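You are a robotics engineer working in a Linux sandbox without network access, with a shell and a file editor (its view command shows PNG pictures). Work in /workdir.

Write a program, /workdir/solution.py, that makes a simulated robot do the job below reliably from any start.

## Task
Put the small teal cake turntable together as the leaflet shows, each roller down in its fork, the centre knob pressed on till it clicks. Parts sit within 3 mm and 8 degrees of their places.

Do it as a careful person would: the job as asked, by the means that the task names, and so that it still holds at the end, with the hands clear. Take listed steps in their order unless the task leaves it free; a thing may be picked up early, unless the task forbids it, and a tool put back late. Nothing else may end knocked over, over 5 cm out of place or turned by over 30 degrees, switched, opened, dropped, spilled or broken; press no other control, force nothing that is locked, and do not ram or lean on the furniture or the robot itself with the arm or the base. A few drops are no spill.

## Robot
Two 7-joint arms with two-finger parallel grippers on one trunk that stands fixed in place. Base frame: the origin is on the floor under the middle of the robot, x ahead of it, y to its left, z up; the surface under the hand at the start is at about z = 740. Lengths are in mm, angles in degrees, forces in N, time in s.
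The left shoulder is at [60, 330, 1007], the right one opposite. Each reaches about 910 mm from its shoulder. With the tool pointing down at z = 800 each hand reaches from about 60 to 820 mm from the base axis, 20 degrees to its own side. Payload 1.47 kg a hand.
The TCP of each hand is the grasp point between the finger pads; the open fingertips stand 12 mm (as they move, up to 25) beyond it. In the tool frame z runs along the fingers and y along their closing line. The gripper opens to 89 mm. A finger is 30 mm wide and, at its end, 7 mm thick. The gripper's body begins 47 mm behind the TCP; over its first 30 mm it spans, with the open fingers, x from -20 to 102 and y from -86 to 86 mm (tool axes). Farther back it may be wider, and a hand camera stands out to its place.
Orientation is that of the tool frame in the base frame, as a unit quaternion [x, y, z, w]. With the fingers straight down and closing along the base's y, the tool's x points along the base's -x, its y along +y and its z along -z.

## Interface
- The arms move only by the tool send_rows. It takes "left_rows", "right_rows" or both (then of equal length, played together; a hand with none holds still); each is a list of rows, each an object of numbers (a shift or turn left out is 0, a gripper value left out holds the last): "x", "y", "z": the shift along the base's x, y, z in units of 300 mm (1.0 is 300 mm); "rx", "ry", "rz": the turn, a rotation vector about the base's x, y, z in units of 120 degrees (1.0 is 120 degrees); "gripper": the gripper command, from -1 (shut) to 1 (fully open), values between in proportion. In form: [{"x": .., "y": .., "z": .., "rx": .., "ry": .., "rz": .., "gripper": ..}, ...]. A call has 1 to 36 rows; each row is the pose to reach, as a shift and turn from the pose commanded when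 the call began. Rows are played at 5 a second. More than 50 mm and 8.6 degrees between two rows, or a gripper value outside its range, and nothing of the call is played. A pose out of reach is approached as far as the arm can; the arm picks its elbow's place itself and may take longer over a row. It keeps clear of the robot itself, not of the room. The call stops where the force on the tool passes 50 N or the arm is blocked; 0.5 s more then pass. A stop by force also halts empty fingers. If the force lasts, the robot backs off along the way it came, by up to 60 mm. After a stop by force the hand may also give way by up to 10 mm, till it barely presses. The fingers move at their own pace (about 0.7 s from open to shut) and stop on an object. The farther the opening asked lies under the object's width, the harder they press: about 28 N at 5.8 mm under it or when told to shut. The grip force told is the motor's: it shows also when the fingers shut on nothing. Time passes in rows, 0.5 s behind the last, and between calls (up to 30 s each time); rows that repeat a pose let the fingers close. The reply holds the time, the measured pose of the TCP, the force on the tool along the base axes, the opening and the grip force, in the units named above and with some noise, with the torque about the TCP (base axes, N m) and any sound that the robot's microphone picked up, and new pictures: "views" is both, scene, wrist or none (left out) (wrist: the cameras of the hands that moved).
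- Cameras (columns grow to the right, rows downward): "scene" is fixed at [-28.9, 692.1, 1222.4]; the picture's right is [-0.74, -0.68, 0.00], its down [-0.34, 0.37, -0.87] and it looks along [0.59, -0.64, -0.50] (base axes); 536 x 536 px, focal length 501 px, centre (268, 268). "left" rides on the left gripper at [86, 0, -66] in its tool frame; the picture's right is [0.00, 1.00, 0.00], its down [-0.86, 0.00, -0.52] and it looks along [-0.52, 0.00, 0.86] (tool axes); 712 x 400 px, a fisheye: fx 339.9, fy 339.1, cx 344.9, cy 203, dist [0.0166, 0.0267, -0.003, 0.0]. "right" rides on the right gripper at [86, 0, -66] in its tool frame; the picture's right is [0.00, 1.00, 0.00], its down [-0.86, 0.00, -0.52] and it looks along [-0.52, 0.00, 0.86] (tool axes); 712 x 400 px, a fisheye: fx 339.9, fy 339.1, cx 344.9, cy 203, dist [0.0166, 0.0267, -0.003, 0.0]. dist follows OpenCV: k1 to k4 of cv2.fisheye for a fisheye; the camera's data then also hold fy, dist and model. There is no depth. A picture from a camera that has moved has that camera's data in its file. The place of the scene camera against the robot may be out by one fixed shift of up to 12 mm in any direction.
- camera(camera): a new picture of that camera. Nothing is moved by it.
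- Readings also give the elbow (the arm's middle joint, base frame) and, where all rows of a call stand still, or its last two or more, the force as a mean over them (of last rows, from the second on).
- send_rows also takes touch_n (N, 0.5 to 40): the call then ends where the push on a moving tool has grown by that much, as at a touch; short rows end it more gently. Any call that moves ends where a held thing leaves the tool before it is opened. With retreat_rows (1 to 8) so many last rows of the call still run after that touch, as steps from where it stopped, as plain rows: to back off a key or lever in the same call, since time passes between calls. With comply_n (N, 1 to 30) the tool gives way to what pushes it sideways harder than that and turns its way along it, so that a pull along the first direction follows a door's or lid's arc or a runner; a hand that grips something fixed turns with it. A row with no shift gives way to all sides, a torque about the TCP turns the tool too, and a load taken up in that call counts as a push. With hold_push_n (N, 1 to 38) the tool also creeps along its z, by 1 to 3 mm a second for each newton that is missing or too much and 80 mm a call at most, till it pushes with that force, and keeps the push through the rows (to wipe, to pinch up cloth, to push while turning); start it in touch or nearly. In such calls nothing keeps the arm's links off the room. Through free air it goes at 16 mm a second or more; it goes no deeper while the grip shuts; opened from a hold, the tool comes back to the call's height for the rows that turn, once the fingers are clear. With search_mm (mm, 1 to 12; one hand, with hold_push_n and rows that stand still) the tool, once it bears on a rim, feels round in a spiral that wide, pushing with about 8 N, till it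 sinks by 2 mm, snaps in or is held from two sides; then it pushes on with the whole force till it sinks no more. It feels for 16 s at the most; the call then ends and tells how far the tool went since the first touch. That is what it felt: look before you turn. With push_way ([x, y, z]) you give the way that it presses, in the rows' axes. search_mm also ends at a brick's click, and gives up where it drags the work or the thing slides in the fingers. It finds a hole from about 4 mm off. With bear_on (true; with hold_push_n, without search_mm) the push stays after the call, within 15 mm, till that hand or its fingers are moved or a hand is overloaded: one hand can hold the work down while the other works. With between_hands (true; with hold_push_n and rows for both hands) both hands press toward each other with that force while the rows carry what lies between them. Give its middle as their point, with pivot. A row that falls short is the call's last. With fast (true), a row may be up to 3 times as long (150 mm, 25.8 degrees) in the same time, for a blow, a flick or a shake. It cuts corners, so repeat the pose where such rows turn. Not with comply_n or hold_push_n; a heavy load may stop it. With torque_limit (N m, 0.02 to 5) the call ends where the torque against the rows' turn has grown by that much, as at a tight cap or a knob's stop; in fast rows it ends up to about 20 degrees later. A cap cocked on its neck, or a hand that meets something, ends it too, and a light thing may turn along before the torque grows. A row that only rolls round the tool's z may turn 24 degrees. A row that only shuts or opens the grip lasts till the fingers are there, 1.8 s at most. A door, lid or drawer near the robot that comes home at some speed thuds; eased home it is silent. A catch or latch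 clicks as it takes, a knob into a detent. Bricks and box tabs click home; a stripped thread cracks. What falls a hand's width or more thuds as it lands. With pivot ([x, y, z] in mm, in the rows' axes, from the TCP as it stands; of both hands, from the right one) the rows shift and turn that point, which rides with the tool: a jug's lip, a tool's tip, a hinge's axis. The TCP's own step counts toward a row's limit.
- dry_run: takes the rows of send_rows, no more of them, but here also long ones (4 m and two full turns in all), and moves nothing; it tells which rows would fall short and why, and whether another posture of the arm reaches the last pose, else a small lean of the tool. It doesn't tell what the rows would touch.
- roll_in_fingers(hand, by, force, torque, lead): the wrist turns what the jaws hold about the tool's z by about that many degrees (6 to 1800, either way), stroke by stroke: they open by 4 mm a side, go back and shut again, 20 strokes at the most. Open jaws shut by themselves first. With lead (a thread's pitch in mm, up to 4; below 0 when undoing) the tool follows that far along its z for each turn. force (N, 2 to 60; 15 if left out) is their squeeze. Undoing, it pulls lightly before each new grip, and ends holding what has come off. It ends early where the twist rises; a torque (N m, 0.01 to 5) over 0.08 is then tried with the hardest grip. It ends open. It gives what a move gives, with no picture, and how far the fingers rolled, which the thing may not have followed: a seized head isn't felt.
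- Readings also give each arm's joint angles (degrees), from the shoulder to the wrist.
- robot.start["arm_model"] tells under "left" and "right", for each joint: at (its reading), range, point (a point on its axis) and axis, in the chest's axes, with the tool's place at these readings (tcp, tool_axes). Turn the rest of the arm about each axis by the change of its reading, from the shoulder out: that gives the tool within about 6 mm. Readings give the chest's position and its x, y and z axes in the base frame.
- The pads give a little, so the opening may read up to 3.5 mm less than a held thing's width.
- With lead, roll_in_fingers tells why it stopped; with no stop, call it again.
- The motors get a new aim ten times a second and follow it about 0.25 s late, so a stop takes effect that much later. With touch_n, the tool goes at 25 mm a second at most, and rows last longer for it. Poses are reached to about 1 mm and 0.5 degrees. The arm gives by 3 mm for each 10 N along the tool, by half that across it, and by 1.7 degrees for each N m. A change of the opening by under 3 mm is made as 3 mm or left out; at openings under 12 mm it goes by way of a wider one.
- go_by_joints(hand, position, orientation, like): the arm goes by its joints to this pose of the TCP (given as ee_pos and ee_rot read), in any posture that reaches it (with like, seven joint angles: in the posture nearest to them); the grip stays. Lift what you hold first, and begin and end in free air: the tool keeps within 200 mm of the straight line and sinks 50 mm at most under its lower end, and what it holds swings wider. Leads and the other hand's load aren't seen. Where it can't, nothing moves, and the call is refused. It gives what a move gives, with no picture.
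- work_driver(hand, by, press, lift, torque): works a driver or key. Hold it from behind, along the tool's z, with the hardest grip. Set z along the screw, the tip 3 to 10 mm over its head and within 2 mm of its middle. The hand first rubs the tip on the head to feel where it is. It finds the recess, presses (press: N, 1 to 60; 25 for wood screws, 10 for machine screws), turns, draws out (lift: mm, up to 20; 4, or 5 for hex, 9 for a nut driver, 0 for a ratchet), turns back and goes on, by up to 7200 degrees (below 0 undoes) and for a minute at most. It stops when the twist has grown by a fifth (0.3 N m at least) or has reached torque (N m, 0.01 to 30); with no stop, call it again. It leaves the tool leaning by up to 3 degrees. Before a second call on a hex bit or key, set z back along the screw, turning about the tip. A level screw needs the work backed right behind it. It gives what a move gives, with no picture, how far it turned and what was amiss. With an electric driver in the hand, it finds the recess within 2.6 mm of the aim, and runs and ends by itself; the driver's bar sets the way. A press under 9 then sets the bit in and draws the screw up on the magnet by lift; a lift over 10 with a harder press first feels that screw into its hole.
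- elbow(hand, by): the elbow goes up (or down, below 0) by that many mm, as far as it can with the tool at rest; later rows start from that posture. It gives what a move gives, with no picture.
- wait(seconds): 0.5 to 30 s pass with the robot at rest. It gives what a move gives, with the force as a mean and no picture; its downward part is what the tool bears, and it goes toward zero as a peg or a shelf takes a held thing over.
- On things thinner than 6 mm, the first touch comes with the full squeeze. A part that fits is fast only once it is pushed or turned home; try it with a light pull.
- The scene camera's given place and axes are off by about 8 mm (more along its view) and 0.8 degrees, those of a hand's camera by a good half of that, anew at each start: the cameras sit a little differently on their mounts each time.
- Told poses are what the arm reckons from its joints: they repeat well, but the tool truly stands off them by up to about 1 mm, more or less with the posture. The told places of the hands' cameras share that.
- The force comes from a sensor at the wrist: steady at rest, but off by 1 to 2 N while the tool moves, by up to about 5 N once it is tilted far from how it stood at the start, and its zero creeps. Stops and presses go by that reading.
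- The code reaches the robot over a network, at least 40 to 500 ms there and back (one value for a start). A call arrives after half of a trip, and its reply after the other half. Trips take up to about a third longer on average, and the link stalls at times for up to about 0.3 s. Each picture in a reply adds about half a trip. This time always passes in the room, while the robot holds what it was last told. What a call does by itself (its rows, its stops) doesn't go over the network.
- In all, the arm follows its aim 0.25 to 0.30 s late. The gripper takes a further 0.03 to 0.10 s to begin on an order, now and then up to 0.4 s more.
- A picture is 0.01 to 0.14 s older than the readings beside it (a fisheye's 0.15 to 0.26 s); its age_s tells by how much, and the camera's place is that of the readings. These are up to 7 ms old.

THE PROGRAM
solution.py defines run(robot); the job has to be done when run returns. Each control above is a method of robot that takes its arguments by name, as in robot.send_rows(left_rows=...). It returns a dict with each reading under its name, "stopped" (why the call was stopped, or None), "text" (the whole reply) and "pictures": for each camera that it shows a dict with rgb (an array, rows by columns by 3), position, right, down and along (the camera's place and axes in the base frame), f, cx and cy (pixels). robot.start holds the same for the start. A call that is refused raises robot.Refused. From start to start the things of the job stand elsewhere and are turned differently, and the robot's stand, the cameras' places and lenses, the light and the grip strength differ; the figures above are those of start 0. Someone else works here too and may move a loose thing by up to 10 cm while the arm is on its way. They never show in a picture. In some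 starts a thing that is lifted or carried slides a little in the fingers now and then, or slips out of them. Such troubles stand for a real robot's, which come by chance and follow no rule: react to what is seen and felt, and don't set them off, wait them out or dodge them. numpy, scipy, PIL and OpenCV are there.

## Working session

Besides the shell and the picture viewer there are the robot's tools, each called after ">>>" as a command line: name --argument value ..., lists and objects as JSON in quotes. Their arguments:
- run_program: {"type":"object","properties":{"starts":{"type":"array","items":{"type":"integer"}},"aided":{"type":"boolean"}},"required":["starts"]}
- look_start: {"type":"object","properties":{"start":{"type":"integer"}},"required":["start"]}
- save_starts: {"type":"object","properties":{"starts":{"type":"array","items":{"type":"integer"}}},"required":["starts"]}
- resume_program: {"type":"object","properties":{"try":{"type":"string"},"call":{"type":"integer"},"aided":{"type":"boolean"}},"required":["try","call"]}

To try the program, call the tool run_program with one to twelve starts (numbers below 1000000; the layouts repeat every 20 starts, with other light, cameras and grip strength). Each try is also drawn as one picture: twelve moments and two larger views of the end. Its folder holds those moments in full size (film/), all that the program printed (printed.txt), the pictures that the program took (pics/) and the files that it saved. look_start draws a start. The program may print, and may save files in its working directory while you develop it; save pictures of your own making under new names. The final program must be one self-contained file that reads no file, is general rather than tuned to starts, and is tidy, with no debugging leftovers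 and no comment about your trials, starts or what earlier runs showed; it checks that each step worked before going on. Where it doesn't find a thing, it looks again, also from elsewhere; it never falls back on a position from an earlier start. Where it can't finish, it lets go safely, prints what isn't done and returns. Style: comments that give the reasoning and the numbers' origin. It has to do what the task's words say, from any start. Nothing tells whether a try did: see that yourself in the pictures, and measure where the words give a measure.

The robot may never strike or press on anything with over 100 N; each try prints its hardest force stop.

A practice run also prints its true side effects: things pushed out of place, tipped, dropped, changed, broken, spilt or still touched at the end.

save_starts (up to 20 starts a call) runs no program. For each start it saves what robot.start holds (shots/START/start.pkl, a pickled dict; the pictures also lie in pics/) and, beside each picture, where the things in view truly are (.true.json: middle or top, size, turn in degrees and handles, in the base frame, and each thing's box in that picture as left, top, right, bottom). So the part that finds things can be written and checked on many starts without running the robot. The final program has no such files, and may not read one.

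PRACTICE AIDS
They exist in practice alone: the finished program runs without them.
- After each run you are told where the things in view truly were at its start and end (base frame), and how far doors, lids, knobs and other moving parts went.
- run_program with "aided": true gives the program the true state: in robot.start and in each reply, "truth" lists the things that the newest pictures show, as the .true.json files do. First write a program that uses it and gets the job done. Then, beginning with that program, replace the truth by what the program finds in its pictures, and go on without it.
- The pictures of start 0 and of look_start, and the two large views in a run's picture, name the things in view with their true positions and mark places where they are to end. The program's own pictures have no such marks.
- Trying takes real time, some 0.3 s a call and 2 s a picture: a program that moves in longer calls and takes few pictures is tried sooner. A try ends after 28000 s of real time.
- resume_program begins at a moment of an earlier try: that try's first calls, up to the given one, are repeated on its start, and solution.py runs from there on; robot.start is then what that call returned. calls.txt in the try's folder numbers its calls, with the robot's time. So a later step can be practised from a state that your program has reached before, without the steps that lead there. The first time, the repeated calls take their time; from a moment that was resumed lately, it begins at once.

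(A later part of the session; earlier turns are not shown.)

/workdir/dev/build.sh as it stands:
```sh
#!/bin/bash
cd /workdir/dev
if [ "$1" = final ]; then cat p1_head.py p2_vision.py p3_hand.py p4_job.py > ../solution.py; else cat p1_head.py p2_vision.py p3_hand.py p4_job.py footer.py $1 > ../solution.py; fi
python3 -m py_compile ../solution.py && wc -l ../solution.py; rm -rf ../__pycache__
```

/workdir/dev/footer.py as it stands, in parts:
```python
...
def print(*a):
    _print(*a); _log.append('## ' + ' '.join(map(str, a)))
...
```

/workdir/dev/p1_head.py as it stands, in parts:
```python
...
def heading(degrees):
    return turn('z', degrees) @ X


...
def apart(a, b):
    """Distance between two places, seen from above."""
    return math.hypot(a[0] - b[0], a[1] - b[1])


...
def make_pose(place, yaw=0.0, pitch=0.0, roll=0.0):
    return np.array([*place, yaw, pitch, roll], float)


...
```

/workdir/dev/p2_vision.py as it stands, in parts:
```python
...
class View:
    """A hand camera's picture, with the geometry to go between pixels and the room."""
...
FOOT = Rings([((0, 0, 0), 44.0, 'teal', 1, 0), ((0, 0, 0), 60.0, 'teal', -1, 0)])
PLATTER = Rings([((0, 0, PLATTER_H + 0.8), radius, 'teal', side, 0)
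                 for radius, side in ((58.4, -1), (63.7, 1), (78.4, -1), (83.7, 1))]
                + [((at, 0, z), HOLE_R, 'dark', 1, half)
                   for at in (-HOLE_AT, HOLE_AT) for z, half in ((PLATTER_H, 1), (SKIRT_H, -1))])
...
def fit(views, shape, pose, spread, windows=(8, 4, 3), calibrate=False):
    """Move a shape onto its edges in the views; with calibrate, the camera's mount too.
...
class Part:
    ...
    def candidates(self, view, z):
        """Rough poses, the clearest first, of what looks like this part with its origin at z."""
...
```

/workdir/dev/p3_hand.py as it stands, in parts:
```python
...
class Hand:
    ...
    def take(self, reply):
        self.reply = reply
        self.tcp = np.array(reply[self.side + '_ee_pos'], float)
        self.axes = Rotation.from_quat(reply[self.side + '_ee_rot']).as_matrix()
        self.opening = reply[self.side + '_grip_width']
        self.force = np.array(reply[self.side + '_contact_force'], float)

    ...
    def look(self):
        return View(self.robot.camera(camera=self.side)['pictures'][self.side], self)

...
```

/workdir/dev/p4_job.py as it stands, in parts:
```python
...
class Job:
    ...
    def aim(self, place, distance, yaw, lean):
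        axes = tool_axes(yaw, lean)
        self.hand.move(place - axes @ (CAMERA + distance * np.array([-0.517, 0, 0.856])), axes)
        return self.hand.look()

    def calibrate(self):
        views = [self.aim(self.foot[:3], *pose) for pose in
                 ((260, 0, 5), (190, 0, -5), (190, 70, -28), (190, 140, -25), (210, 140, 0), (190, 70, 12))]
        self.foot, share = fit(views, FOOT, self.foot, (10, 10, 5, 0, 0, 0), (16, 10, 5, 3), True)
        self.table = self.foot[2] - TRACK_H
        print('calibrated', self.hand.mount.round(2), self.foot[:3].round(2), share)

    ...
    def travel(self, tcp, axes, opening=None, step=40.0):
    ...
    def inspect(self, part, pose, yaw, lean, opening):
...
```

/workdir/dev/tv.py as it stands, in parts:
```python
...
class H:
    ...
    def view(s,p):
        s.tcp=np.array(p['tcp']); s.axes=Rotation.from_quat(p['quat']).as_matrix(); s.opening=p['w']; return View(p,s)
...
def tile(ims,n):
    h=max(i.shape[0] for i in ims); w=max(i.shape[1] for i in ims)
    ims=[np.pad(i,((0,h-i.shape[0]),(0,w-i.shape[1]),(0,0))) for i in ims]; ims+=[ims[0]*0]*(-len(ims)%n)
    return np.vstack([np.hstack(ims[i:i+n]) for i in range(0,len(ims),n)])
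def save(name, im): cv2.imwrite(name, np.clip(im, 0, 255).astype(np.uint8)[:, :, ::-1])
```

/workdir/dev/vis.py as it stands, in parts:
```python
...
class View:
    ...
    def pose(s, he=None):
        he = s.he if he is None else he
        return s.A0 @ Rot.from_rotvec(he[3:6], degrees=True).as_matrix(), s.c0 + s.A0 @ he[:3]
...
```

```bash
cd /workdir && cat dev/p3_hand.py dev/p4_job.py; cat dev/tv.py dev/m5.py dev/vis.py
```

```text
# -------------------------------------------------------------------------------------- hands

class Unfinished(Exception):
    """The job can't go on."""


class Mishap(Exception):
    """This try at a step failed; the step may be tried again."""


def tool_axes(yaw, lean=0.0):
    """Fingers down, the camera looking towards yaw. A lean above 0 takes the wrist to its side."""
    return turn('ZY', (yaw, 180 - lean))


class Hand:
    """One arm with its gripper and camera. Moves are reckoned from the measured pose."""

    def __init__(self, robot, side):
        self.robot, self.side = robot, side
        self.mount = np.zeros(6)
        self.held = None            # the held part's (place, axes) in the tool frame
        self.take(robot.start)

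    def take(self, reply):
        self.reply = reply
        self.tcp = np.array(reply[self.side + '_ee_pos'], float)
        self.axes = Rotation.from_quat(reply[self.side + '_ee_rot']).as_matrix()
        self.opening = reply[self.side + '_grip_width']
        self.force = np.array(reply[self.side + '_contact_force'], float)

    @property
    def yaw(self):
        """Between -90 and 270, the span in which the wrist is worked."""
        return wrap(bearing(self.axes[:, 1]) - 180) + 90

    def send(self, rows, **options):
        try:
            self.take(self.robot.send_rows(**{self.side + '_rows': rows}, **options))
        except self.robot.Refused as refusal:
            raise Unfinished(f'a move was refused: {refusal}')
        return self.reply['stopped']

    def go(self, tcp=None, axes=None, opening=None, step=40.0, **options):
        """Go straight to a pose, step mm a row at the most. Gives why it was stopped, or None."""
        tcp = self.tcp if tcp is None else tcp
        axes = self.axes if axes is None else axes
        while True:
            shift = tcp - self.tcp
            swing = Rotation.from_matrix(axes @ self.axes.T).as_rotvec(degrees=True)
            count = max(1, math.ceil(np.linalg.norm(shift) / step), math.ceil(np.linalg.norm(swing) / 8))
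            rows = []
            for done in np.arange(1, min(count, 36) + 1) / count:
                row = dict(zip(('x', 'y', 'z', 'rx', 'ry', 'rz'),
                               map(float, [*(shift * done / 300), *(swing * done / 120)])))
                if opening is not None:
                    row['gripper'] = opening / 44.5 - 1
                rows.append(row)
            before = self.tcp
            stopped = self.send(rows, **options)
            if stopped or count <= 36 or np.linalg.norm(self.tcp - before) < step:
                return stopped

    def move(self, tcp=None, axes=None, opening=None, step=40.0):
        """A move through free air, which has to arrive."""
        stopped = self.go(tcp, axes, opening, step)
        if stopped:
            raise Mishap(stopped)
        if tcp is not None and np.linalg.norm(tcp - self.tcp) > 5:
            raise Mishap(f'the hand does not reach {np.round(tcp)}')

    def settle(self, tcp, axes):
        """A first move ends up to 1 mm off; take out the rest."""
        for _ in range(4):
            self.move(tcp, axes)
            if apart(tcp, self.tcp) < 0.35:
                break

    def grip(self, opening):
        self.send([{'gripper': opening / 44.5 - 1}])

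    def look(self):
        return View(self.robot.camera(camera=self.side)['pictures'][self.side], self)

    def hold(self, pose):
        self.held = (pose[:3] - self.tcp) @ self.axes, self.axes.T @ axes_of(pose)

    def held_pose(self):
        angles = Rotation.from_matrix(self.axes @ self.held[1]).as_euler('ZYX', degrees=True)
        return make_pose(self.tcp + self.axes @ self.held[0], *angles)

    def pose_for(self, pose):
        """The TCP and tool axes that bring the held part to a pose."""
        axes = axes_of(pose) @ self.held[1].T
        return pose[:3] - axes @ self.held[0], axes


# ---------------------------------------------------------------------------------------- job

SHOULDER = np.array([60.0, 330.0, 1007.0])      # the left one
REACH = 700.0
CAMERA = np.array([86.0, 0.0, -66.0])           # in the tool frame
PARKED = np.array([330.0, -430.0, 1060.0])


class Job:
    def __init__(self, robot):
        self.robot = robot
        self.hand = Hand(robot, 'left')
        self.table = TABLE_Z
        self.foot = None
        self.loose = {}
        self.cage = None

    # ---- looking

    def overview(self, x, y):
        self.rise(900)
        self.hand.move(np.array([x, y, self.table + 230]), tool_axes(15, -10), 89)
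        return self.hand.look()

    def rise(self, z):
        if self.hand.tcp[2] < z - 3:
            self.hand.move(np.array([*self.hand.tcp[:2], z]))

    def found_in(self, views, part):
        """Poses of the part that two of the views agree on, the best first."""
        z = self.table + part.rest
        rough = [[pose for pose in part.candidates(view, z) if part.radius > 50 or view.on_wood(pose[:3])]
                 for view in views]
        found = []
        for i in range(len(views)):
            for j in range(i):
                for a in rough[i]:
                    for b in rough[j]:
                        if apart(a, b) < 12 and all(apart(a, pose) > 15 for pose, _ in found):
                            start = make_pose((a[:3] + b[:3]) / 2, a[3])
                            pose, share = part.match([views[i], views[j]], start, 4)
                            if share > 0.45 and abs(pose[2] - z) < 14:
                                found.append((pose, share))
        return [pose for pose, _ in sorted(found, key=lambda result: -result[1])]

    def survey(self):
        Hand(self.robot, 'right').move(PARKED, tool_axes(-30))
        views = [self.overview(420, y) for y in (420, 300, 170, 40, -90)]
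        feet = self.found_in(views, THE_FOOT)
        if not feet:
            raise Unfinished('no foot')
        self.foot = feet[0]
        self.calibrate()
        for part in (THE_BUSH, THE_CAGE, A_ROLLER, THE_PLATTER, THE_KNOB):
            self.loose[part] = self.found_in(views, part)
            print(part.name, [np.round(p[:4], 1).tolist() for p in self.loose[part]])

    def aim(self, place, distance, yaw, lean):
        axes = tool_axes(yaw, lean)
        self.hand.move(place - axes @ (CAMERA + distance * np.array([-0.517, 0, 0.856])), axes)
        return self.hand.look()

    def calibrate(self):
        views = [self.aim(self.foot[:3], *pose) for pose in
                 ((260, 0, 5), (190, 0, -5), (190, 70, -28), (190, 140, -25), (210, 140, 0), (190, 70, 12))]
        self.foot, share = fit(views, FOOT, self.foot, (10, 10, 5, 0, 0, 0), (16, 10, 5, 3), True)
        self.table = self.foot[2] - TRACK_H
        print('calibrated', self.hand.mount.round(2), self.foot[:3].round(2), share)

    def measure_foot(self, view):
        pose, share = fit([view], FOOT, self.foot, (5, 5, 0.3, 0, 0, 0))
        print('  foot', pose[:3].round(2), round(share, 2))
        if share < 0.3:
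            raise Mishap('the foot is not where it was')
        self.foot[:2] = pose[:2]

    # ---- handling

    def grip_pose(self, point, width, yaw, lean):
        """The tool's pose with the middle of the fingertips' edge at a point."""
        axes = tool_axes(yaw, lean)
        return point - axes @ (0, 0, tip_reach(width)), axes

    def travel(self, tcp, axes, opening=None, step=40.0):
        hand = self.hand
        height = max(tcp[2], self.table + TRACK_H + SPINDLE_H + 45)
        self.rise(height)
        if abs(tcp[1] - hand.tcp[1]) > 60 and abs(tcp[0] - hand.tcp[0]) > 60:
            far, near = sorted((tcp, hand.tcp), key=lambda p: -p[0])
            corner = np.array([near[0] + 30, far[1], height])
            hand.move(corner, axes if far is tcp else None, opening, step)
        hand.move(np.array([*tcp[:2], height]), axes, opening, step)
        if height > tcp[2] + 1:
            hand.move(tcp, axes, None, step)

    def inspect(self, part, pose, yaw, lean, opening):
        hand = self.hand
        axes = tool_axes(yaw, lean)
        top = np.array([*pose[:2], self.table + 30])
        self.travel(top + (0, 0, 95) - 35 * heading(yaw) + 35 * heading(yaw + 90), axes, opening)
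        first = hand.look()
        hand.move(top + (0, 0, 55), axes)
        second = hand.look()
        pose, share = part.match([first, second], pose, 2)
        print('  inspect', part.name, pose.round(2), round(share, 2))
        if share < 0.45:
            raise Mishap(f'the {part.name} is not where it was')
        return pose

    def pick(self, part, pose, tcp, axes, width, opening):
        hand = self.hand
        hand.go(tcp + (0, 0, 28), axes, opening)
        hand.settle(tcp + (0, 0, 22), axes)
        if hand.go(tcp, axes, step=4, touch_n=6):
            raise Mishap('touched on the way down')
        hand.grip(0)
        print('  gripped', hand.opening, hand.tcp - tcp, hand.force)
        if abs(hand.opening - width + 1) > 3:
            raise Mishap('wrong width')
        pose = pose.copy()
        pose[:3] -= axes[:, 1] * ((pose[:3] - hand.tcp) @ axes[:, 1])
        hand.hold(pose)
        hand.move(hand.tcp + (0, 0, 25), step=10)

    def check_held(self, part, view):
        hand = self.hand
        expected = hand.held_pose()
        pose, share = fit([view], part.shape, expected, (0.7, 0.7, 2, 2 if part.radius > 50 else 0, 4, 1), (10, 5, 3))
        print('  held', (pose - expected).round(2), round(share, 2))

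    def bring(self, part, seat, clear, step=40.0):
        """Carry the held part to 'clear' above its seat, and look."""
        hand = self.hand
        above = seat + (0, 0, clear, 0, 0, 0)
        self.travel(*hand.pose_for(above), step=step)
        view = hand.look()
        self.check_held(part, view)
        return view

    def lower(self, seat, start, end, touch=6):
        hand = self.hand
        hand.settle(*hand.pose_for(seat + (0, 0, start, 0, 0, 0)))
        stopped = hand.go(*hand.pose_for(seat + (0, 0, end, 0, 0, 0)), step=2, touch_n=touch)
        left = hand.held_pose() - seat
        print('  lowered', left[:3].round(2), hand.force, bool(stopped))
        return left[2]

    def release(self, opening):
        hand = self.hand
        hand.grip(opening)
        hand.held = None
        hand.move(hand.tcp + (0, 0, 60), step=20)

    def easy_yaw(self, place):
        return max(0.0, bearing(place - SHOULDER) + 15)

    # ---- the leaflet's steps

    def fit_bush(self):
        pose = self.loose[THE_BUSH][0]
        yaw = self.easy_yaw(pose[:3])
        pose = self.inspect(THE_BUSH, pose, yaw, 0, 40)
        pose[2:4] = self.table, yaw
        self.pick(THE_BUSH, pose, *self.grip_pose(pose[:3] + (0, 0, 4), 22, yaw, 0), 22, 34)
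        self.measure_foot(self.bring(THE_BUSH, make_pose(self.foot[:3], yaw), SPINDLE_H + 12))
        self.lower(make_pose(self.foot[:3], yaw), SPINDLE_H + 3, -1.5)
        self.release(32)
        print('  bush', fit([self.hand.look()], BUSH, self.foot, (0.3, 0.3, 5, 0, 0, 0)))

    def fit_cage(self):
        pose = self.loose[THE_CAGE][0]
        lean = float(np.clip((apart(pose, SHOULDER) - REACH + 20) / 4, 0, 18))
        yaw = bearing(pose[:3] - SHOULDER) + 20 if lean else 0
        pose = self.inspect(THE_CAGE, pose, yaw, lean, 60)
        pose[2] = self.table
        pose[3] = wrap(pose[3] - yaw + 16, 72) - 16 + yaw
        self.pick(THE_CAGE, pose, *self.grip_pose(pose[:3] + (0, 0, 7 + lean / 4), 36, yaw, lean), 36, 46)
        goal = 0 if yaw - pose[3] > -10 else 72
        self.measure_foot(self.bring(THE_CAGE, make_pose(self.foot[:3], goal), SPINDLE_H + 12))
        self.lower(make_pose(self.foot[:3], goal), BUSH_H + 4, -1.5)
        self.release(46)
        self.cage, share = fit([self.hand.look()], CAGE, make_pose(self.foot[:3], 0), (0.5, 0.5, 3, 10, 0, 0))
        print('  cage', self.cage.round(2), share)

    def fork(self, k):
        direction = self.cage[3] + 72 * k
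        return make_pose(self.cage[:3] * (1, 1, 0) + FORK_R * heading(direction) + (self.foot[2] + ROLLER_R) * Z,
                         wrap(direction - 72, 180) + 72)

    def fit_rollers(self):
        rollers = sorted(self.loose[A_ROLLER][:5], key=lambda pose: pose[0])
        for k, pose in zip((0, 3, 1, 4, 2), rollers):
            lean = 12 if pose[0] > rollers[-1][0] - 25 else 0
            yaw = wrap(pose[3], 180)
            pose = self.inspect(A_ROLLER, pose, yaw, lean, 40)
            pose[2], pose[3] = self.table + A_ROLLER.rest, wrap(pose[3], 180)
            yaw = pose[3]
            depth = 4.0 if lean else 6.0
            point = pose[:3] - depth * Z + (4 * heading(yaw) + 0.85 * Z) * bool(lean)
            self.pick(A_ROLLER, pose, *self.grip_pose(point, 22, yaw, lean), 22, 32)
            view = self.bring(A_ROLLER, self.fork(k), 40)
            self.measure_foot(view)
            self.cage, share = fit([view], CAGE, make_pose(self.foot[:3], self.cage[3]), (0.4, 0.4, 0, 5, 0, 0))
            print('  cage', self.cage.round(2), round(share, 2))
            self.lower(self.fork(k), 20, 3, 3)
            self.release(30)
            pose, share = fit([self.hand.look()], ROLLER, self.fork(k), (0.5, 0.5, 3, 5, 3, 0))
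            print('  roller', (pose - self.fork(k)).round(2), round(share, 2))

    def fit_platter(self):
        hand = self.hand
        pose = self.loose[THE_PLATTER][0]
        self.travel(np.array([*pose[:2], self.table + 150]), tool_axes(20, -15), 44)
        pose, share = THE_PLATTER.match([hand.look()], pose, 1)
        yaw = wrap(pose[3] - 90 - 70, 180) + 70
        axes = tool_axes(yaw, -35)
        offset = (PLATTER_H - 4.5) * Z + 1.6 * heading(yaw + 180) - axes @ (-15, 0, tip_reach(34))
        hand.move(pose[:3] + offset + (0, 0, 60), axes)
        pose, share = fit([hand.look()], PLATTER, make_pose(pose[:3], yaw + 90), (3, 3, 0.5, 3, 0, 0))
        print('  platter', pose.round(2), round(share, 2))
        pose[2] = self.table
        self.pick(THE_PLATTER, pose, pose[:3] + offset, tool_axes(pose[3] - 90, -35), 35, 44)
        seat = make_pose(self.foot[:3] + (2 * ROLLER_R - SKIRT_H) * Z, 90 + 90)
        self.rise(hand.tcp[2] + 50)
        self.bring(THE_PLATTER, seat, 38, 25)
        self.lower(seat, 23, -1.5, 8)
        self.release(44)
        print('  platter', fit([hand.look()], PLATTER, seat, (1, 1, 3, 3, 3, 3)), seat)

    def fit_knob(self):
        hand = self.hand
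        pose = self.loose[THE_KNOB][0]
        yaw = self.easy_yaw(pose[:3])
        pose = self.inspect(THE_KNOB, pose, yaw, 0, 40)
        pose[2:4] = self.table, yaw
        self.pick(THE_KNOB, pose, *self.grip_pose(pose[:3] + (0, 0, 4), 22, yaw, 0), 22, 34)
        seat = make_pose(self.foot[:3] + 30 * Z, yaw)
        self.bring(THE_KNOB, seat, 24)
        self.lower(seat, 15, -2, 6)
        print(hand.reply['text'][-300:])
        hand.send([{}] * 12, hold_push_n=36)
        print('  pressed', (hand.held_pose() - seat).round(2), hand.force, hand.reply['text'][-500:])
        self.release(32)
        print('  knob', fit([hand.look()], KNOB, seat, (0.3, 0.3, 5, 0, 0, 0)), seat)


def run(robot):
    job = Job(robot)
    job.survey()
    for step in (job.fit_bush, job.fit_cage, job.fit_rollers, job.fit_platter, job.fit_knob):
        print(step.__name__)
        step()
    job.rise(950)
import pickle, types, time
exec(open('/workdir/dev/p1_head.py').read()+open('/workdir/dev/p2_vision.py').read())
np.set_printoptions(precision=2,suppress=True,linewidth=170)
class H:
    def __init__(s,mount=None): s.mount=np.zeros(6) if mount is None else np.array(mount,float)
    def view(s,p):
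        s.tcp=np.array(p['tcp']); s.axes=Rotation.from_quat(p['quat']).as_matrix(); s.opening=p['w']; return View(p,s)
def overlay(v,shape,pose,k=3,pad=15,size=None,window=3):
    im=cv2.resize(255*(v.rgb/255)**0.7,None,fx=k,fy=k,interpolation=cv2.INTER_CUBIC); im=np.clip(im,0,255).astype(np.uint8)
    fr=cv2.resize(v.free,None,fx=k,fy=k)<.5; im[fr]=im[fr]*0.7+np.array([0,0,60])
    allp=[]
    for pts,n,c in shape.outline(v,pose):
        uv=v.project(placed(pose,pts)); allp.append(uv)
        for u in uv: cv2.circle(im,tuple(((u+.5)*k-.5).round().astype(int)),1,(255,0,0),-1)
    pts,n,px,_=find_edges(v,shape,pose,window)
    for u in px: cv2.circle(im,tuple(((u+.5)*k-.5).round().astype(int)),1,(0,255,0),-1)
    allp=np.vstack(allp); c=(allp.min(0)+allp.max(0))/2*k
    if size is None: size=((allp.max(0)-allp.min(0)+2*pad)*k).astype(int)
    return cv2.getRectSubPix(im,(int(size[0]),int(size[1])),tuple(float(round(x)) for x in c))
def tile(ims,n):
    h=max(i.shape[0] for i in ims); w=max(i.shape[1] for i in ims)
    ims=[np.pad(i,((0,h-i.shape[0]),(0,w-i.shape[1]),(0,0))) for i in ims]; ims+=[ims[0]*0]*(-len(ims)%n)
    return np.vstack([np.hstack(ims[i:i+n]) for i in range(0,len(ims),n)])
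def save(name, im): cv2.imwrite(name, np.clip(im, 0, 255).astype(np.uint8)[:, :, ::-1])
from vis import *
import json
np.set_printoptions(precision=2,suppress=True,linewidth=170)
X,Y,Z=np.eye(3)
def truth(s):
    T={}
    for c in ['scene','left','right']:
        for t in json.load(open(f'../shots/{s}/pics/000_{c}.true.json'))['things']: T[(t['name'],tuple(t['centre']))]=t
    return list(T.values())
if __name__=='__main__':
  rows=[]
  for s in range(40):
    d=pickle.load(open(f'../shots/{s}/start.pkl','rb')); T=truth(s); G={t['name']:np.array(t['centre']) for t in T}
    R=np.array([t['centre'] for t in T if t['name']=='turntable roller'])
    if s<20: print(s,'roller max x - leaflet x',R[:,0].max()-G['turntable leaflet'][0],'min y - leaflet y',R[:,1].min()-G['turntable leaflet'][1], G['turntable foot'],end=' | ')
    else: print(s,G['turntable foot'],end=' | ')
    if s%2: print()
    col=[]
    for n,c,h in [('bronze bush','right',25),('centre knob','right',25),('roller cage','right',70),('turntable foot','right',90),('turntable foot','left',90),('turntable roller','left',25)]:
        v=View(d['pictures'][c]); col.append(v.plane(G[n]+[0,0,5],-Y,-X,(h,h),h/37)[:75,:75])
    rows.append(np.vstack(col))
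  save('a.png',np.vstack([np.hstack(rows[:20]),np.hstack(rows[20:])]))
import numpy as np, cv2, pickle
from scipy.spatial.transform import Rotation as Rot
from scipy.optimize import least_squares
from scipy import ndimage as ndi

class View:
    def __init__(s, pic):
        s.pic = pic
        s.rgb = pic['rgb'].astype(np.float32)
        A = np.column_stack([pic['right'], pic['down'], pic['along']])
        u, _, vt = np.linalg.svd(A); s.A0 = u @ vt
        s.c0 = np.array(pic['position'], float)
        s.f = np.array([pic['f'], pic.get('fy', pic['f'])]); s.c = np.array([pic['cx'], pic['cy']])
        s.k = np.array(pic['dist']) if 'dist' in pic else None
        s.he = np.zeros(6)
    def pose(s, he=None):
        he = s.he if he is None else he
        return s.A0 @ Rot.from_rotvec(he[3:6], degrees=True).as_matrix(), s.c0 + s.A0 @ he[:3]
    def project(s, P, he=None):
        A, c = s.pose(he)
        q = (np.asarray(P, float) - c) @ A
        if s.k is None: return q[..., :2] / q[..., 2:] * s.f + s.c
        r = np.hypot(q[..., 0], q[..., 1]) + 1e-9
        t = np.arctan2(r, q[..., 2]); t2 = t * t; k = s.k
        d = t * (1 + t2 * (k[0] + t2 * (k[1] + t2 * (k[2] + t2 * k[3]))))
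        f = s.f if he is None or len(he) < 7 else s.f * (1 + he[6] / 100)
        return q[..., :2] * (d / r)[..., None] * f + s.c
    def rays(s, uv):
        m = (np.asarray(uv, float) - s.c) / s.f
        d = np.linalg.norm(m, axis=-1) + 1e-12; t = d.copy(); k = s.k
        for _ in range(12):
            t2 = t * t; t = d / (1 + t2 * (k[0] + t2 * (k[1] + t2 * (k[2] + t2 * k[3]))))
        q = np.concatenate([m * (np.sin(t) / d)[..., None], np.cos(t)[..., None]], -1)
        return q @ s.pose()[0].T
    def onz(s, uv, z):
        r = s.rays(uv); c = s.pose()[1]
        return c + r * ((z - c[2]) / r[..., 2])[..., None]
    def plane(s, o, ax, ay, half, res):
        g = np.arange(-half[0], half[0] + 1e-6, res); h = np.arange(-half[1], half[1] + 1e-6, res)
        P = np.array(o) + g[None, :, None] * np.array(ax, float) + h[:, None, None] * np.array(ay, float)
        uv = s.project(P).astype(np.float32)
        return cv2.remap(s.rgb, uv[..., 0], uv[..., 1], cv2.INTER_CUBIC)

def circle(c, r, n=72):
    a = np.arange(n) * 2 * np.pi / n
    return np.array(c) + r * np.stack([np.cos(a), np.sin(a), 0 * a], 1)

def find_edges(img, uv, nrm, w, minstep):
    t = np.arange(-w - 1, w + 1.01, 0.25)
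    P = uv[:, None] + nrm[:, None] * t[None, :, None]
    prof = ndi.map_coordinates(img, [P[..., 1], P[..., 0]], order=1, cval=np.nan)
    g = prof[:, 8:] - prof[:, :-8]; tt = t[4:-4]
    ok = np.isfinite(g).all(1); g = np.nan_to_num(g)
    i = g.argmax(1); m = g.max(1)
    wgt = np.clip(g - 0.6 * m[:, None], 0, None) * (abs(tt[None] - tt[i][:, None]) < 2.1)
    off = (wgt * tt).sum(1) / (wgt.sum(1) + 1e-9)
    ok &= (m > minstep) & (i > 0) & (i < len(tt) - 1)
    return uv + nrm * off[:, None], ok
def save(name, im): cv2.imwrite(name, np.clip(im, 0, 255).astype(np.uint8)[:, :, ::-1])
def gridded(im, half, res, step=5, lab=2):
    im = np.ascontiguousarray(np.clip(im, 0, 255).astype(np.uint8)); ov = im.copy()
    for ax in (0, 1):
        for k in range(-int(half[ax] // step), int(half[ax] // step) + 1):
            p = int(round((k * step + half[ax]) / res))
            col = (255, 255, 0) if k % lab == 0 else (0, 255, 255)
            if ax == 0: cv2.line(ov, (p, 0), (p, im.shape[0]), col, 1)
            else: cv2.line(ov, (0, p), (im.shape[1], p), col, 1)
            if k % lab == 0:
                cv2.putText(im, str(k * step), (p + 2, 12) if ax == 0 else (2, p - 2), 0, 0.4, (255, 255, 0), 1)
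                cv2.putText(ov, str(k * step), (p + 2, 12) if ax == 0 else (2, p - 2), 0, 0.4, (255, 255, 0), 1)
    return cv2.addWeighted(im, 0.75, ov, 0.25, 0)
```

```bash
cd /workdir && ls runs/008_start0 runs/008_start0/* | head -60; cat runs/008_start0/log.txt | cut -c1-260; cat runs/008_start0/printed.txt | tail -20
```

```text
runs/008_start0/calls.txt
runs/008_start0/film.png
runs/008_start0/log.txt
runs/008_start0/printed.txt
runs/008_start0/solution.py
runs/008_start0/views.pkl

runs/008_start0:
calls.txt
film
film.png
log.txt
pics
printed.txt
solution.py
views.pkl

runs/008_start0/film:
00_0s.png
01_5s.png
02_5s.png
03_10s.png
04_10s.png
05_16s.png
06_16s.png
07_22s.png
08_22s.png
09_30s.png
10_30s.png
11_34s.png

runs/008_start0/pics:
000_left.json
000_left.png
000_right.json
000_right.png
000_scene.json
000_scene.png
004_left.json
004_left.png
006_left.json
006_left.png
008_left.json
008_left.png
011_left.json
011_left.png
013_left.json
013_left.png
015_left.json
015_left.png
018_left.json
018_left.png
020_left.json
020_left.png
023_left.json
023_left.png
025_left.json
025_left.png
027_left.json
027_left.png
3.6 r n11  at [ 330.4 -429.6 1060.5] yaw -30 err [0.4 0.4 0.5] f [-0.1  0.3  0.2] w 88.7 j [-5, -39, -11, 134, -7, 84, -162] 
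5.1 l n4  at [419.9 420.9 970.2] yaw 15 err [-0.1  0.9  0.2] f [ 0.  -0.6  0.2] w 88.7 j [43, -18, -52, 126, -13, 76, -167] 
    view 0
6.9 l n4  at [419.9 298.9 969.3] yaw 15 err [-0.1 -1.1 -0.7] f [-0.4  0.3  0.5] w 88.7 j [48, -17, -41, 128, -7, 75, -153] 
    view 1
8.6 l n4  at [420.4 169.2 970.4] yaw 15 err [ 0.4 -0.8  0.4] f [ 0.  -0.3  0. ] w 88.7 j [55, -10, -32, 124, 1, 72, -142] 
    view 2
10.3 l n4  at [419.8  40.5 969.9] yaw 15 err [-0.2  0.5 -0.1] f [-0.2  0.2  0.2] w 88.7 j [59, 4, -25, 112, 10, 72, -134] 
    view 3
12.1 l n4  at [420.6 -89.3 970.5] yaw 15 err [0.6 0.7 0.5] f [-0.3  0.1  0.8] w 88.7 j [65, 21, -23, 90, 17, 77, -127] 
    view 4
14.5 l n6  at [440.9 122.3 915.9] yaw -0 err [-0.87 -0.55 -0.82] f [-0.3 -0.3 -0.1] w 88.7 j [58, -7, -28, 134, -7, 49, -145] 
    view 5
15.8 l n2  at [501.1 123.1 862.2] yaw 0 err [ 1.21  0.25 -0.11] f [-0.1 -0.3  0.4] w 88.7 j [56, 16, -34, 117, 14, 55, -165] 
    view 6
18.8 l n10  at [515.1 156.1 857.2] yaw 70 err [-0.38  0.76  1.16] f [-1.  -0.6  0.6] w 88.7 j [45, 20, -38, 117, 45, 63, -128] 
    view 7
21.5 l n9  at [479.9 141.6 856.8] yaw 140 err [-0.96 -0.38 -0.93] f [-0.8 -0.3 -0.4] w 88.7 j [59, -2, -34, 148, 29, 10, -42] 
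    view 8
23.4 l n4  at [521.3 108.6 879.1] yaw 140 err [0.36 0.25 0.36] f [-0.4  0.4  0.2] w 88.7 j [59, 16, -36, 115, 13, 52, -24] 
    view 9
26.1 l n9  at [492.7  92.5 857.2] yaw 70 err [ 0.01 -0.23  0.24] f [ 0.   0.4 -0.2] w 88.7 j [57, 16, -25, 118, -7, 50, -73] 
    view 10
## calibrated [ 5.29 -1.34  4.02 -0.13 -0.37  0.7 ] [503.49 128.53 760.52] 0.9210526315789473
## bush [[402.2, 6.2, 742.0, 0.0]]
## cage [[482.7, -102.4, 743.1, -2.2]]
## roller [[625.7, 402.8, 758.3, 1.9], [624.9, 294.3, 758.6, 3.9], [683.5, 374.2, 758.8, 3.6], [684.1, 319.9, 758.5, 3.7], [623.6, 348.4, 759.8, 4.4]]
## platter [[456.9, 340.2, 740.9, 98.7]]
## knob [[482.8, 2.3, 742.1, 0.0]]
## fit_bush
30.4 l n1  at [492.6  93.  864.6] yaw 70 err [-0.1   0.5  -0.62] f [ 0.4  0.5 -0.1] w 88.7 j [57, 15, -25, 118, -7, 51, -73] 
32.9 l n9  at [367.4  40.2 865.6] yaw -0 err [ 0.24 -0.97  0.38] f [-0.5 -0.1  0.2] w 40.0 j [57, -1, -14, 136, 0, 45, -137] 
    view 11
34.2 l n2  at [402.9   5.7 825.3] yaw -0 err [ 0.74 -0.47  0.08] f [ 0.1 -0.1  0.7] w 40.0 j [62, 13, -18, 127, 6, 41, -141] 
    view 12
##   inspect bush [403.58   7.28 740.56   0.     0.     0.  ] 0.0
platter [[456.9, 340.2, 740.9, 98.7]]
knob [[482.8, 2.3, 742.1, 0.0]]
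fit_bush
  inspect bush [403.58   7.28 740.56   0.     0.     0.  ] 0.0
Traceback (most recent call last):
  File "solution.py", line 765, in run
    try: _run(robot)
         ~~~~^^^^^^^
  File "solution.py", line 738, in run
    step()
    ~~~~^^
  File "solution.py", line 648, in fit_bush
    pose = self.inspect(THE_BUSH, pose, yaw, 0, 40)
  File "solution.py", line 593, in inspect
    raise Mishap(f'the {part.name} is not where it was')
<run_path>.Mishap: the bush is not where it was
```

View /workdir/start0/pics/000_scene.png

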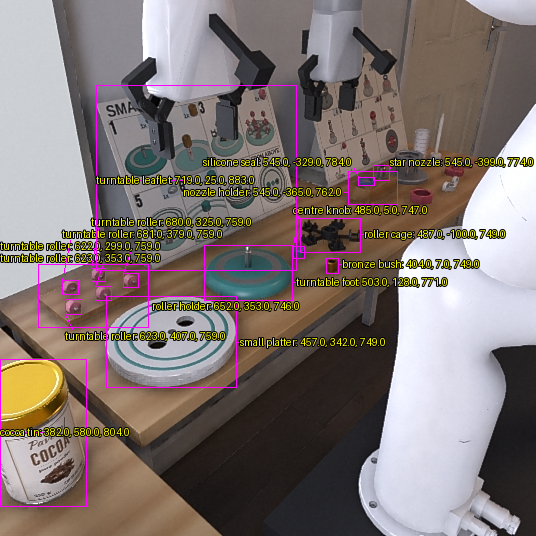

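```bash
cd /workdir/dev && cat > t5.py <<'E'
from tv import *
import sys
P=pickle.load(open(f'../runs/{sys.argv[1]}/views.pkl','rb'))
h=H(P[-1]['mount']); V=[h.view(p) for p in P]
print(h.mount)
foot=make_pose((503.49,128.53,760.52))
for i,v in enumerate(V):
    try:
        p,s=fit([v],FOOT,foot,(5,5,5,0,0,0),(10,6,4,3)); print(i,'foot',p[:3]-foot[:3],round(s,2), 't',P[i]['time'])
    except Exception as e: print(i,e)
pl=make_pose((457,342,740),98.7)
for i,v in enumerate(V[:4]):
    p,s=fit([v],PLATTER,pl,(5,5,5,3,0,0),(10,6,4,3)); print(i,'platter',p[:3]-pl[:3],round(s,2))
save('a.png',tile([cv2.resize(v.rgb,None,fx=.7,fy=.7) for v in V],3))
E
python3 t5.py 008_start0; cat ../runs/008_start0/pics/004_left.json; cat ../runs/008_start0/calls.txt | cut -c1-150 | head -40
```

```text
[ 5.29 -1.34  4.02 -0.13 -0.37  0.7 ]
0 foot [-4.55 -2.24  1.98] 0.98 t 5.1
1 foot [-2.83 -2.65  1.24] 1.0 t 6.9
2 foot [-0.71 -2.93  0.96] 1.0 t 8.6
3 foot [ 1.43 -3.01 -0.71] 1.0 t 10.3
4 foot [ 2.68 -2.58 -2.17] 0.98 t 12.1
5 foot [ 0.07  0.12 -0.08] 1.0 t 14.5
6 foot [-0.12 -0.03  0.09] 1.0 t 15.8
7 foot [ 0.07  0.05 -0.43] 1.0 t 18.8
8 foot [ 0.03 -0.05  0.2 ] 1.0 t 21.5
9 foot [-0.   -0.08  0.2 ] 0.92 t 23.4
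10 foot [ 0.06 -0.19  0.21] 0.93 t 26.1
11 foot [ 0.74 -1.84 -0.24] 0.98 t 32.9
12 foot [ 2.36 -0.38 -1.06] 0.88 t 34.2
0 platter [-1.23 -1.69  1.23] 1.0
1 platter [ 1.05 -1.71  0.48] 0.98
2 platter [ 3.83 -1.25 -1.95] 0.98
3 platter [ 5.12 -0.67 -2.81] 0.98
{"position": [348.6, 402.0, 1050.8], "right": [-0.2603, 0.9655, -0.0026], "down": [0.8988, 0.2433, 0.3647], "along": [0.3528, 0.0925, -0.9311], "f": 339.9, "cx": 344.9, "cy": 203.0, "fy": 339.1, "dist": [0.0166, 0.0267, -0.003, 0.0], "model": "fisheye", "age_s": 0.192}1 3.6 s send_rows
2 5.1 s send_rows
3 5.3 s camera
4 6.9 s send_rows
5 7.0 s camera
6 8.6 s send_rows
7 8.8 s camera
8 10.3 s send_rows
9 10.5 s camera
10 12.1 s send_rows
11 12.2 s camera
12 14.5 s send_rows
13 14.7 s camera
14 15.8 s send_rows
15 16.0 s camera
16 18.8 s send_rows
17 18.9 s camera
18 21.5 s send_rows
19 21.7 s camera
20 23.4 s send_rows
21 23.6 s camera
22 26.1 s send_rows
23 26.3 s camera
24 30.4 s send_rows
25 32.9 s send_rows
26 33.0 s camera
27 34.2 s send_rows
28 34.4 s camera
```

View /workdir/dev/a.png

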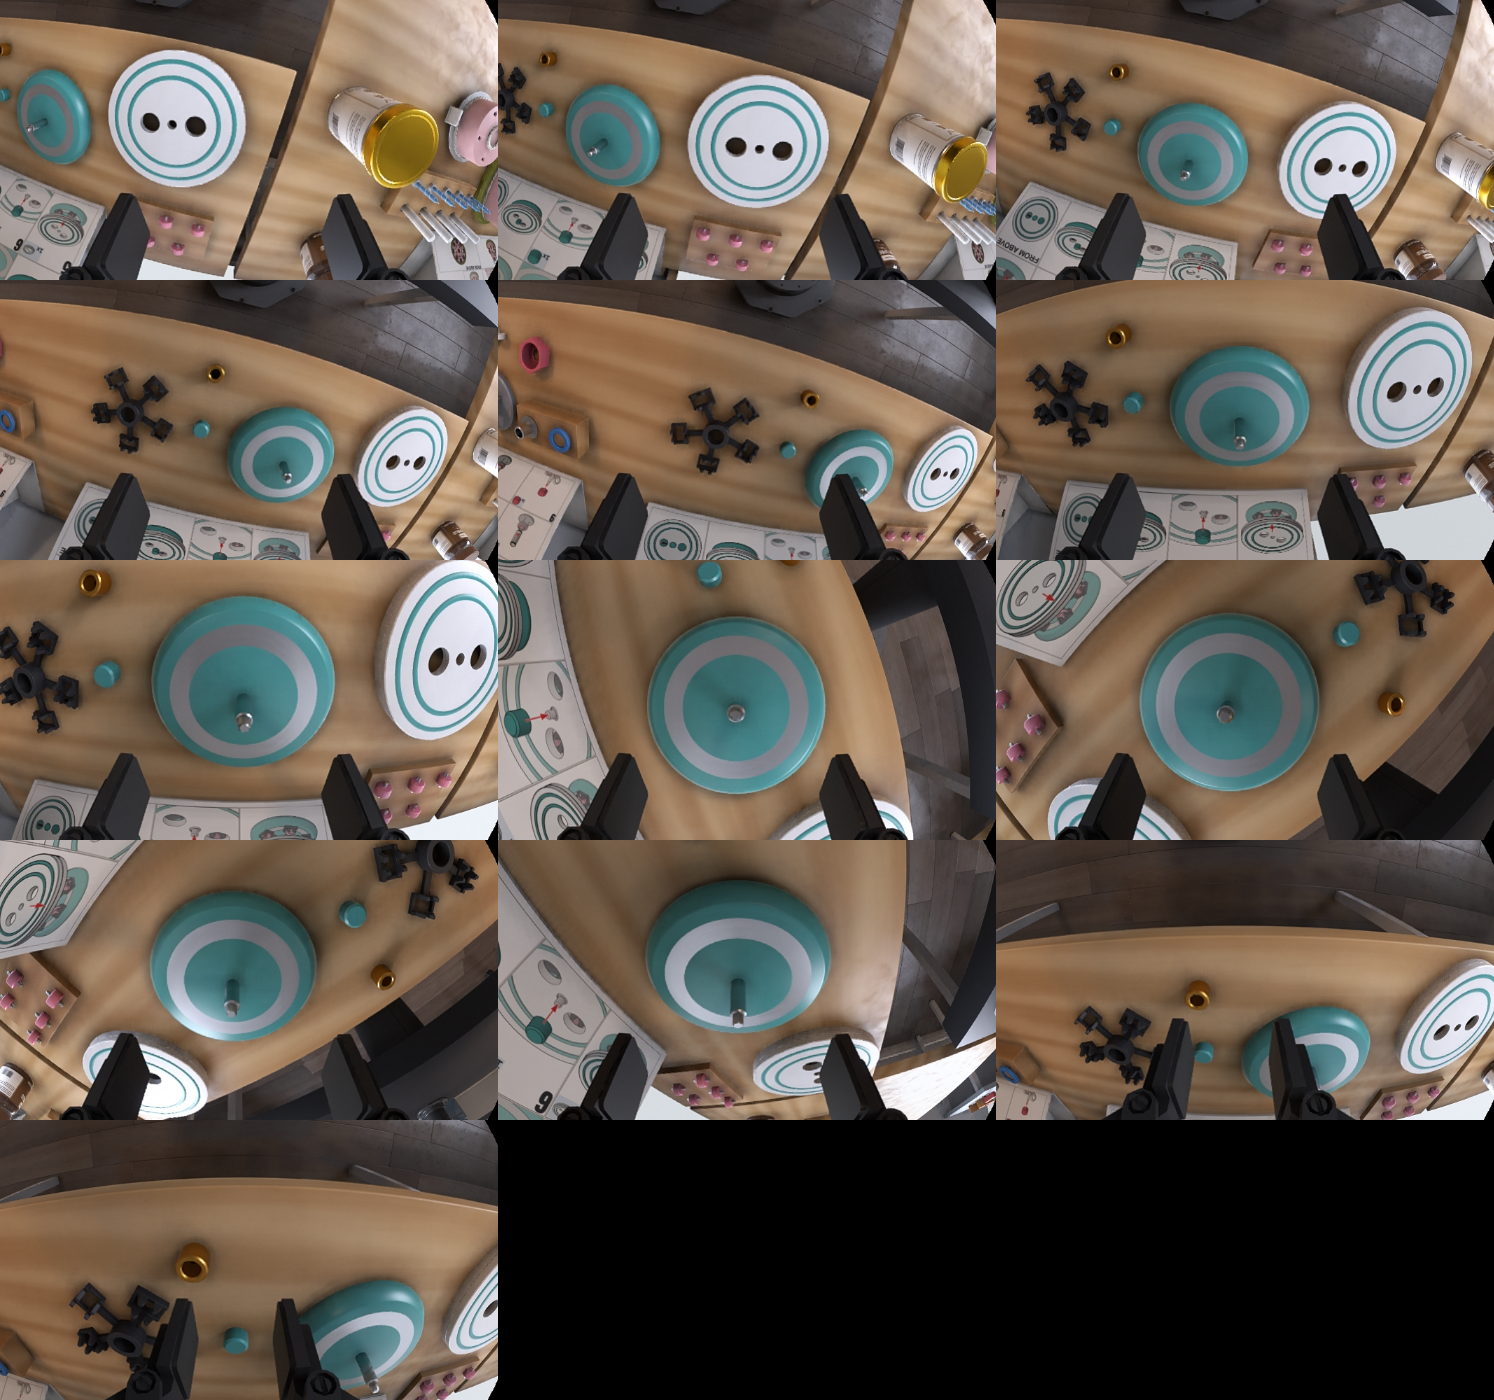

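```bash
cd /workdir/dev && cat > t6.py <<'E'
from tv import *
import sys
P=pickle.load(open(f'../runs/{sys.argv[1]}/views.pkl','rb'))
for use in ([0,1,2,3,4,5,6,7,8,9,10],[0,1,2,3,4,6,8,10],[0,1,2,3,4,7,9],[0,1,2,3,4]):
    h=H(); V=[h.view(p) for p in P]
    foot,s=fit([V[i] for i in use],FOOT,make_pose((503.49,128.53,760.52)),(10,10,5,0,0,0),(16,10,5,3),True)
    print(use,h.mount,foot,s)
    print(np.array([fit([v],FOOT,foot,(5,5,5,0,0,0),(10,6,4,3))[0][:3]-foot[:3] for v in V]).T)
    pl=make_pose((457,342,740),98.7)
    print(np.array([fit([v],PLATTER,pl,(5,5,5,3,0,0),(10,6,4,3))[0][:3]-pl[:3] for v in V[:4]]).T)
E
python3 t6.py 008_start0
```

```text
[0, 1, 2, 3, 4, 5, 6, 7, 8, 9, 10] [ 2.58 -1.95  3.96 -0.26  0.41  0.  ] [503.38 128.4  760.48   0.     0.     0.  ] 0.7302631578947368
[[ 0.67  0.29  0.06 -0.16 -1.42  0.01 -0.21 -0.    0.08 -0.06  0.13 -0.84 -1.19]
 [-0.62 -0.54 -0.54 -0.73 -1.45  1.1   0.06  0.14 -0.02 -0.18 -0.28  0.36 -0.34]
 [-1.21 -0.72  0.57  0.45  1.23  0.17  0.21 -0.35  0.17  0.32  0.32  0.46  0.95]]
[[ 0.09  0.21  0.68 -0.28]
 [-0.16 -0.13 -0.09 -0.12]
 [ 0.28  1.08  0.18  0.64]]
[0, 1, 2, 3, 4, 6, 8, 10] [ 2.78 -1.73  3.73 -0.23  0.39  0.01] [503.33 128.36 760.72   0.     0.     0.  ] 0.9276315789473685
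[[ 0.6   0.26  0.07 -0.11 -1.34  0.03 -0.13 -0.05 -0.04 -0.09  0.03 -0.76 -1.04]
 [-0.48 -0.4  -0.39 -0.56 -1.29  1.29  0.25  0.34 -0.02 -0.24 -0.22  0.52 -0.12]
 [-1.15 -0.7   0.54  0.38  1.15  0.15  0.22 -0.36  0.17  0.32  0.31  0.43  0.9 ]]
[[ 0.02  0.19  0.69 -0.22]
 [-0.05 -0.01  0.05  0.05]
 [ 0.53  1.29  0.35  0.75]]
[0, 1, 2, 3, 4, 7, 9] [ 3.8  -1.83  5.83  0.04  0.26  0.07] [502.53 127.95 758.01   0.     0.     0.  ] 0.9276315789473685
[[ 0.06 -0.02  0.13  0.27 -0.76  1.17  0.7  -0.09  1.07  0.22  0.63  0.44  1.  ]
 [-0.09 -0.05 -0.03 -0.02 -0.64  2.09  1.2   0.03 -0.56 -0.09  1.22  1.22  1.29]
 [-0.24 -0.26  0.43 -0.27  0.26  0.05  0.41  0.14  0.62  0.43  0.51  0.28  0.3 ]]
[[-0.92 -0.49  0.34 -0.28]
 [-0.04  0.1   0.32  0.73]
 [-1.83 -1.62 -2.96 -3.16]]
[0, 1, 2, 3, 4] [ 0.23 -0.74  0.98  0.02  0.22  0.08] [502.96 124.04 762.84   0.     0.     0.  ] 0.9736842105263158
[[-0.15 -0.13 -0.01  0.19 -0.75 -1.16 -0.8   3.29  2.55  3.37  2.81 -1.42 -0.75]
 [ 0.06  0.05  0.07  0.07 -0.51  2.26  1.42  3.47  6.56  5.7   1.52  1.44  1.62]
 [ 0.08 -0.01  0.63 -0.16  0.24 -0.17  0.46  0.19  0.76  0.34  0.03  0.14  0.01]]
[[-0.61 -0.09  0.73  0.18]
 [-3.83 -3.72 -3.43 -2.91]
 [ 3.19  3.29  1.86  1.52]]
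```

```bash
cd /workdir/dev && python3 - <<'E'
s=open('p3_hand.py').read()
s=s.replace("""    def look(self):
        return View(""","""    def look(self):
        \"\"\"A picture is up to 0.26 s older than its camera's place, so the arm rests first.\"\"\"
        self.take(self.robot.wait(seconds=0.5))
        return View(""")
open('p3_hand.py','w').write(s)
s=open('p4_job.py').read()
s=s.replace("self.calibrate()\n","self.calibrate(views)\n")
s=s.replace("""    def calibrate(self):
        views = [self.aim(self.foot[:3], *pose) for pose in
                 ((260, 0, 5), (190, 0, -5), (190, 70, -28), (190, 140, -25), (210, 140, 0), (190, 70, 12))]
""","""    def calibrate(self, views):
        views = views + [self.aim(self.foot[:3], *pose) for pose in
                 ((190, 0, -5), (190, 70, -28), (190, 140, -25), (210, 140, 0), (190, 70, 12))]
""")
s=s.replace("""        self.travel(top + (0, 0, 95) - 35 * heading(yaw) + 35 * heading(yaw + 90), axes, opening)
        first = hand.look()
""","""        self.travel(top + (0, 0, 95) - 35 * heading(yaw) + 35 * heading(yaw + 90), axes, opening)
        first = hand.look()
        near = sorted(part.candidates(first, pose[2]), key=lambda c: apart(c, pose))
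        if near and 8 < apart(near[0], pose) < 130:
            print('  moved', near[0])
            return self.inspect(part, near[0], yaw, lean, opening)
""")
open('p4_job.py','w').write(s)
E
./build.sh
```

```text
773 ../solution.py
```

>>> run_program --starts '[0]'

```text
start 0: the program crashed; ended at 55 s after 44 calls; force stops 0; side effects: none; picture: runs/009_start0/film.png
truly, at the start (base frame, mm): turntable foot middle [503.0, 128.0, 771.0], turned -84.0 degrees; bronze bush middle [404.0, 7.0, 749.0], turned -75.0 degrees; roller cage middle [487.0, -100.0, 749.0], turned -1.0 degrees; turntable roller middle [623.0, 407.0, 759.0], turned -90.0 degrees; turntable roller middle [623.0, 353.0, 759.0], turned -90.0 degrees; turntable roller middle [622.0, 299.0, 759.0], turned -90.0 degrees; turntable roller middle [681.0, 379.0, 759.0], turned -90.0 degrees; turntable roller middle [680.0, 325.0, 759.0], turned -90.0 degrees; small platter middle [457.0, 342.0, 749.0], turned 100.0 degrees; centre knob middle [485.0, 5.0, 747.0], turned 159.0 degrees; turntable leaflet middle [719.0, 25.0, 883.0], turned -90.0 degrees; cocoa tin middle [382.0, 580.0, 804.0], turned -90.0 degrees; silicone seal middle [545.0, -329.0, 784.0], turned -90.0 degrees; roller holder middle [652.0, 353.0, 746.0], turned -90.0 degrees; nozzle holder middle [545.0, -365.0, 762.0], turned -90.0 degrees; star nozzle middle [545.0, -399.0, 774.0], turned -90.0 degrees
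truly, at the end (base frame, mm): turntable foot middle [503.0, 128.0, 771.0], turned -84.0 degrees; bronze bush middle [381.0, 13.0, 751.0], turned -104.0 degrees; roller cage middle [487.0, -100.0, 749.0], turned -1.0 degrees; turntable roller middle [623.0, 407.0, 759.0], turned -90.0 degrees; turntable roller middle [623.0, 353.0, 759.0], turned -90.0 degrees; turntable roller middle [622.0, 299.0, 759.0], turned -90.0 degrees; turntable roller middle [681.0, 379.0, 759.0], turned -90.0 degrees; turntable roller middle [680.0, 325.0, 759.0], turned -90.0 degrees; small platter middle [457.0, 342.0, 749.0], turned 100.0 degrees; centre knob middle [485.0, 5.0, 747.0], turned 159.0 degrees; turntable leaflet middle [719.0, 25.0, 883.0], turned -90.0 degrees; nozzle ring middle [435.0, -410.0, 751.0], turned -90.0 degrees; finger grip middle [415.0, -530.0, 753.0], turned -90.0 degrees; star nozzle middle [545.0, -399.0, 774.0], turned -90.0 degrees; silicone seal middle [545.0, -329.0, 784.0], turned -90.0 degrees; nozzle holder middle [545.0, -365.0, 762.0], turned -90.0 degrees
calibrated [ 2.7  -2.36  4.71 -0.31  0.35 -0.02] [503.55 128.38 760.22] 0.9210526315789473
bush [[404.1, 7.3, 741.1, 0.0]]
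cage [[486.6, -100.0, 739.7, -1.3]]
roller [[622.8, 406.7, 759.6, 3.3], [622.4, 298.9, 759.6, 1.3], [680.8, 379.4, 759.8, 3.0], [680.8, 325.4, 759.6, 3.4], [622.5, 352.8, 759.7, 3.2]]
platter [[457.0, 341.6, 739.9, 99.6]]
knob [[484.6, 5.2, 740.9, 0.0]]
fit_bush
  inspect bush [404.03   7.59 740.64   0.     0.     0.  ] 0.94
  gripped 21.2 [-0.13 -0.49  0.02] [-0.3 -0.3  0.2]
Traceback (most recent call last):
  File "solution.py", line 771, in run
    try: _run(robot)
         ~~~~^^^^^^^
  File "solution.py", line 744, in run
    step()
    ~~~~^^
  File "solution.py", line 656, in fit_bush
    self.pick(THE_BUSH, pose, *self.grip_pose(pose[:3] + (0, 0, 4), 22, yaw, 0), 22, 34)
    ~~~~~~~~~^^^^^^^^^^^^^^^^^^^^^^^^^^^^^^^^^^^^^^^^^^^^^^^^^^^^^^^^^^^^^^^^^^^^^^^^^^^
  File "solution.py", line 615, in pick
    hand.move(hand.tcp + (0, 0, 25), step=10)
    ~~~~~~~~~^^^^^^^^^^^^^^^^^^^^^^^^^^^^^^^^
  File "solution.py", line 457, in move
    raise Mishap(stopped)
<run_path>.Mishap: stopped in row 3 (left hand): the held thing left the tool; the commanded pose is now the measured one
```

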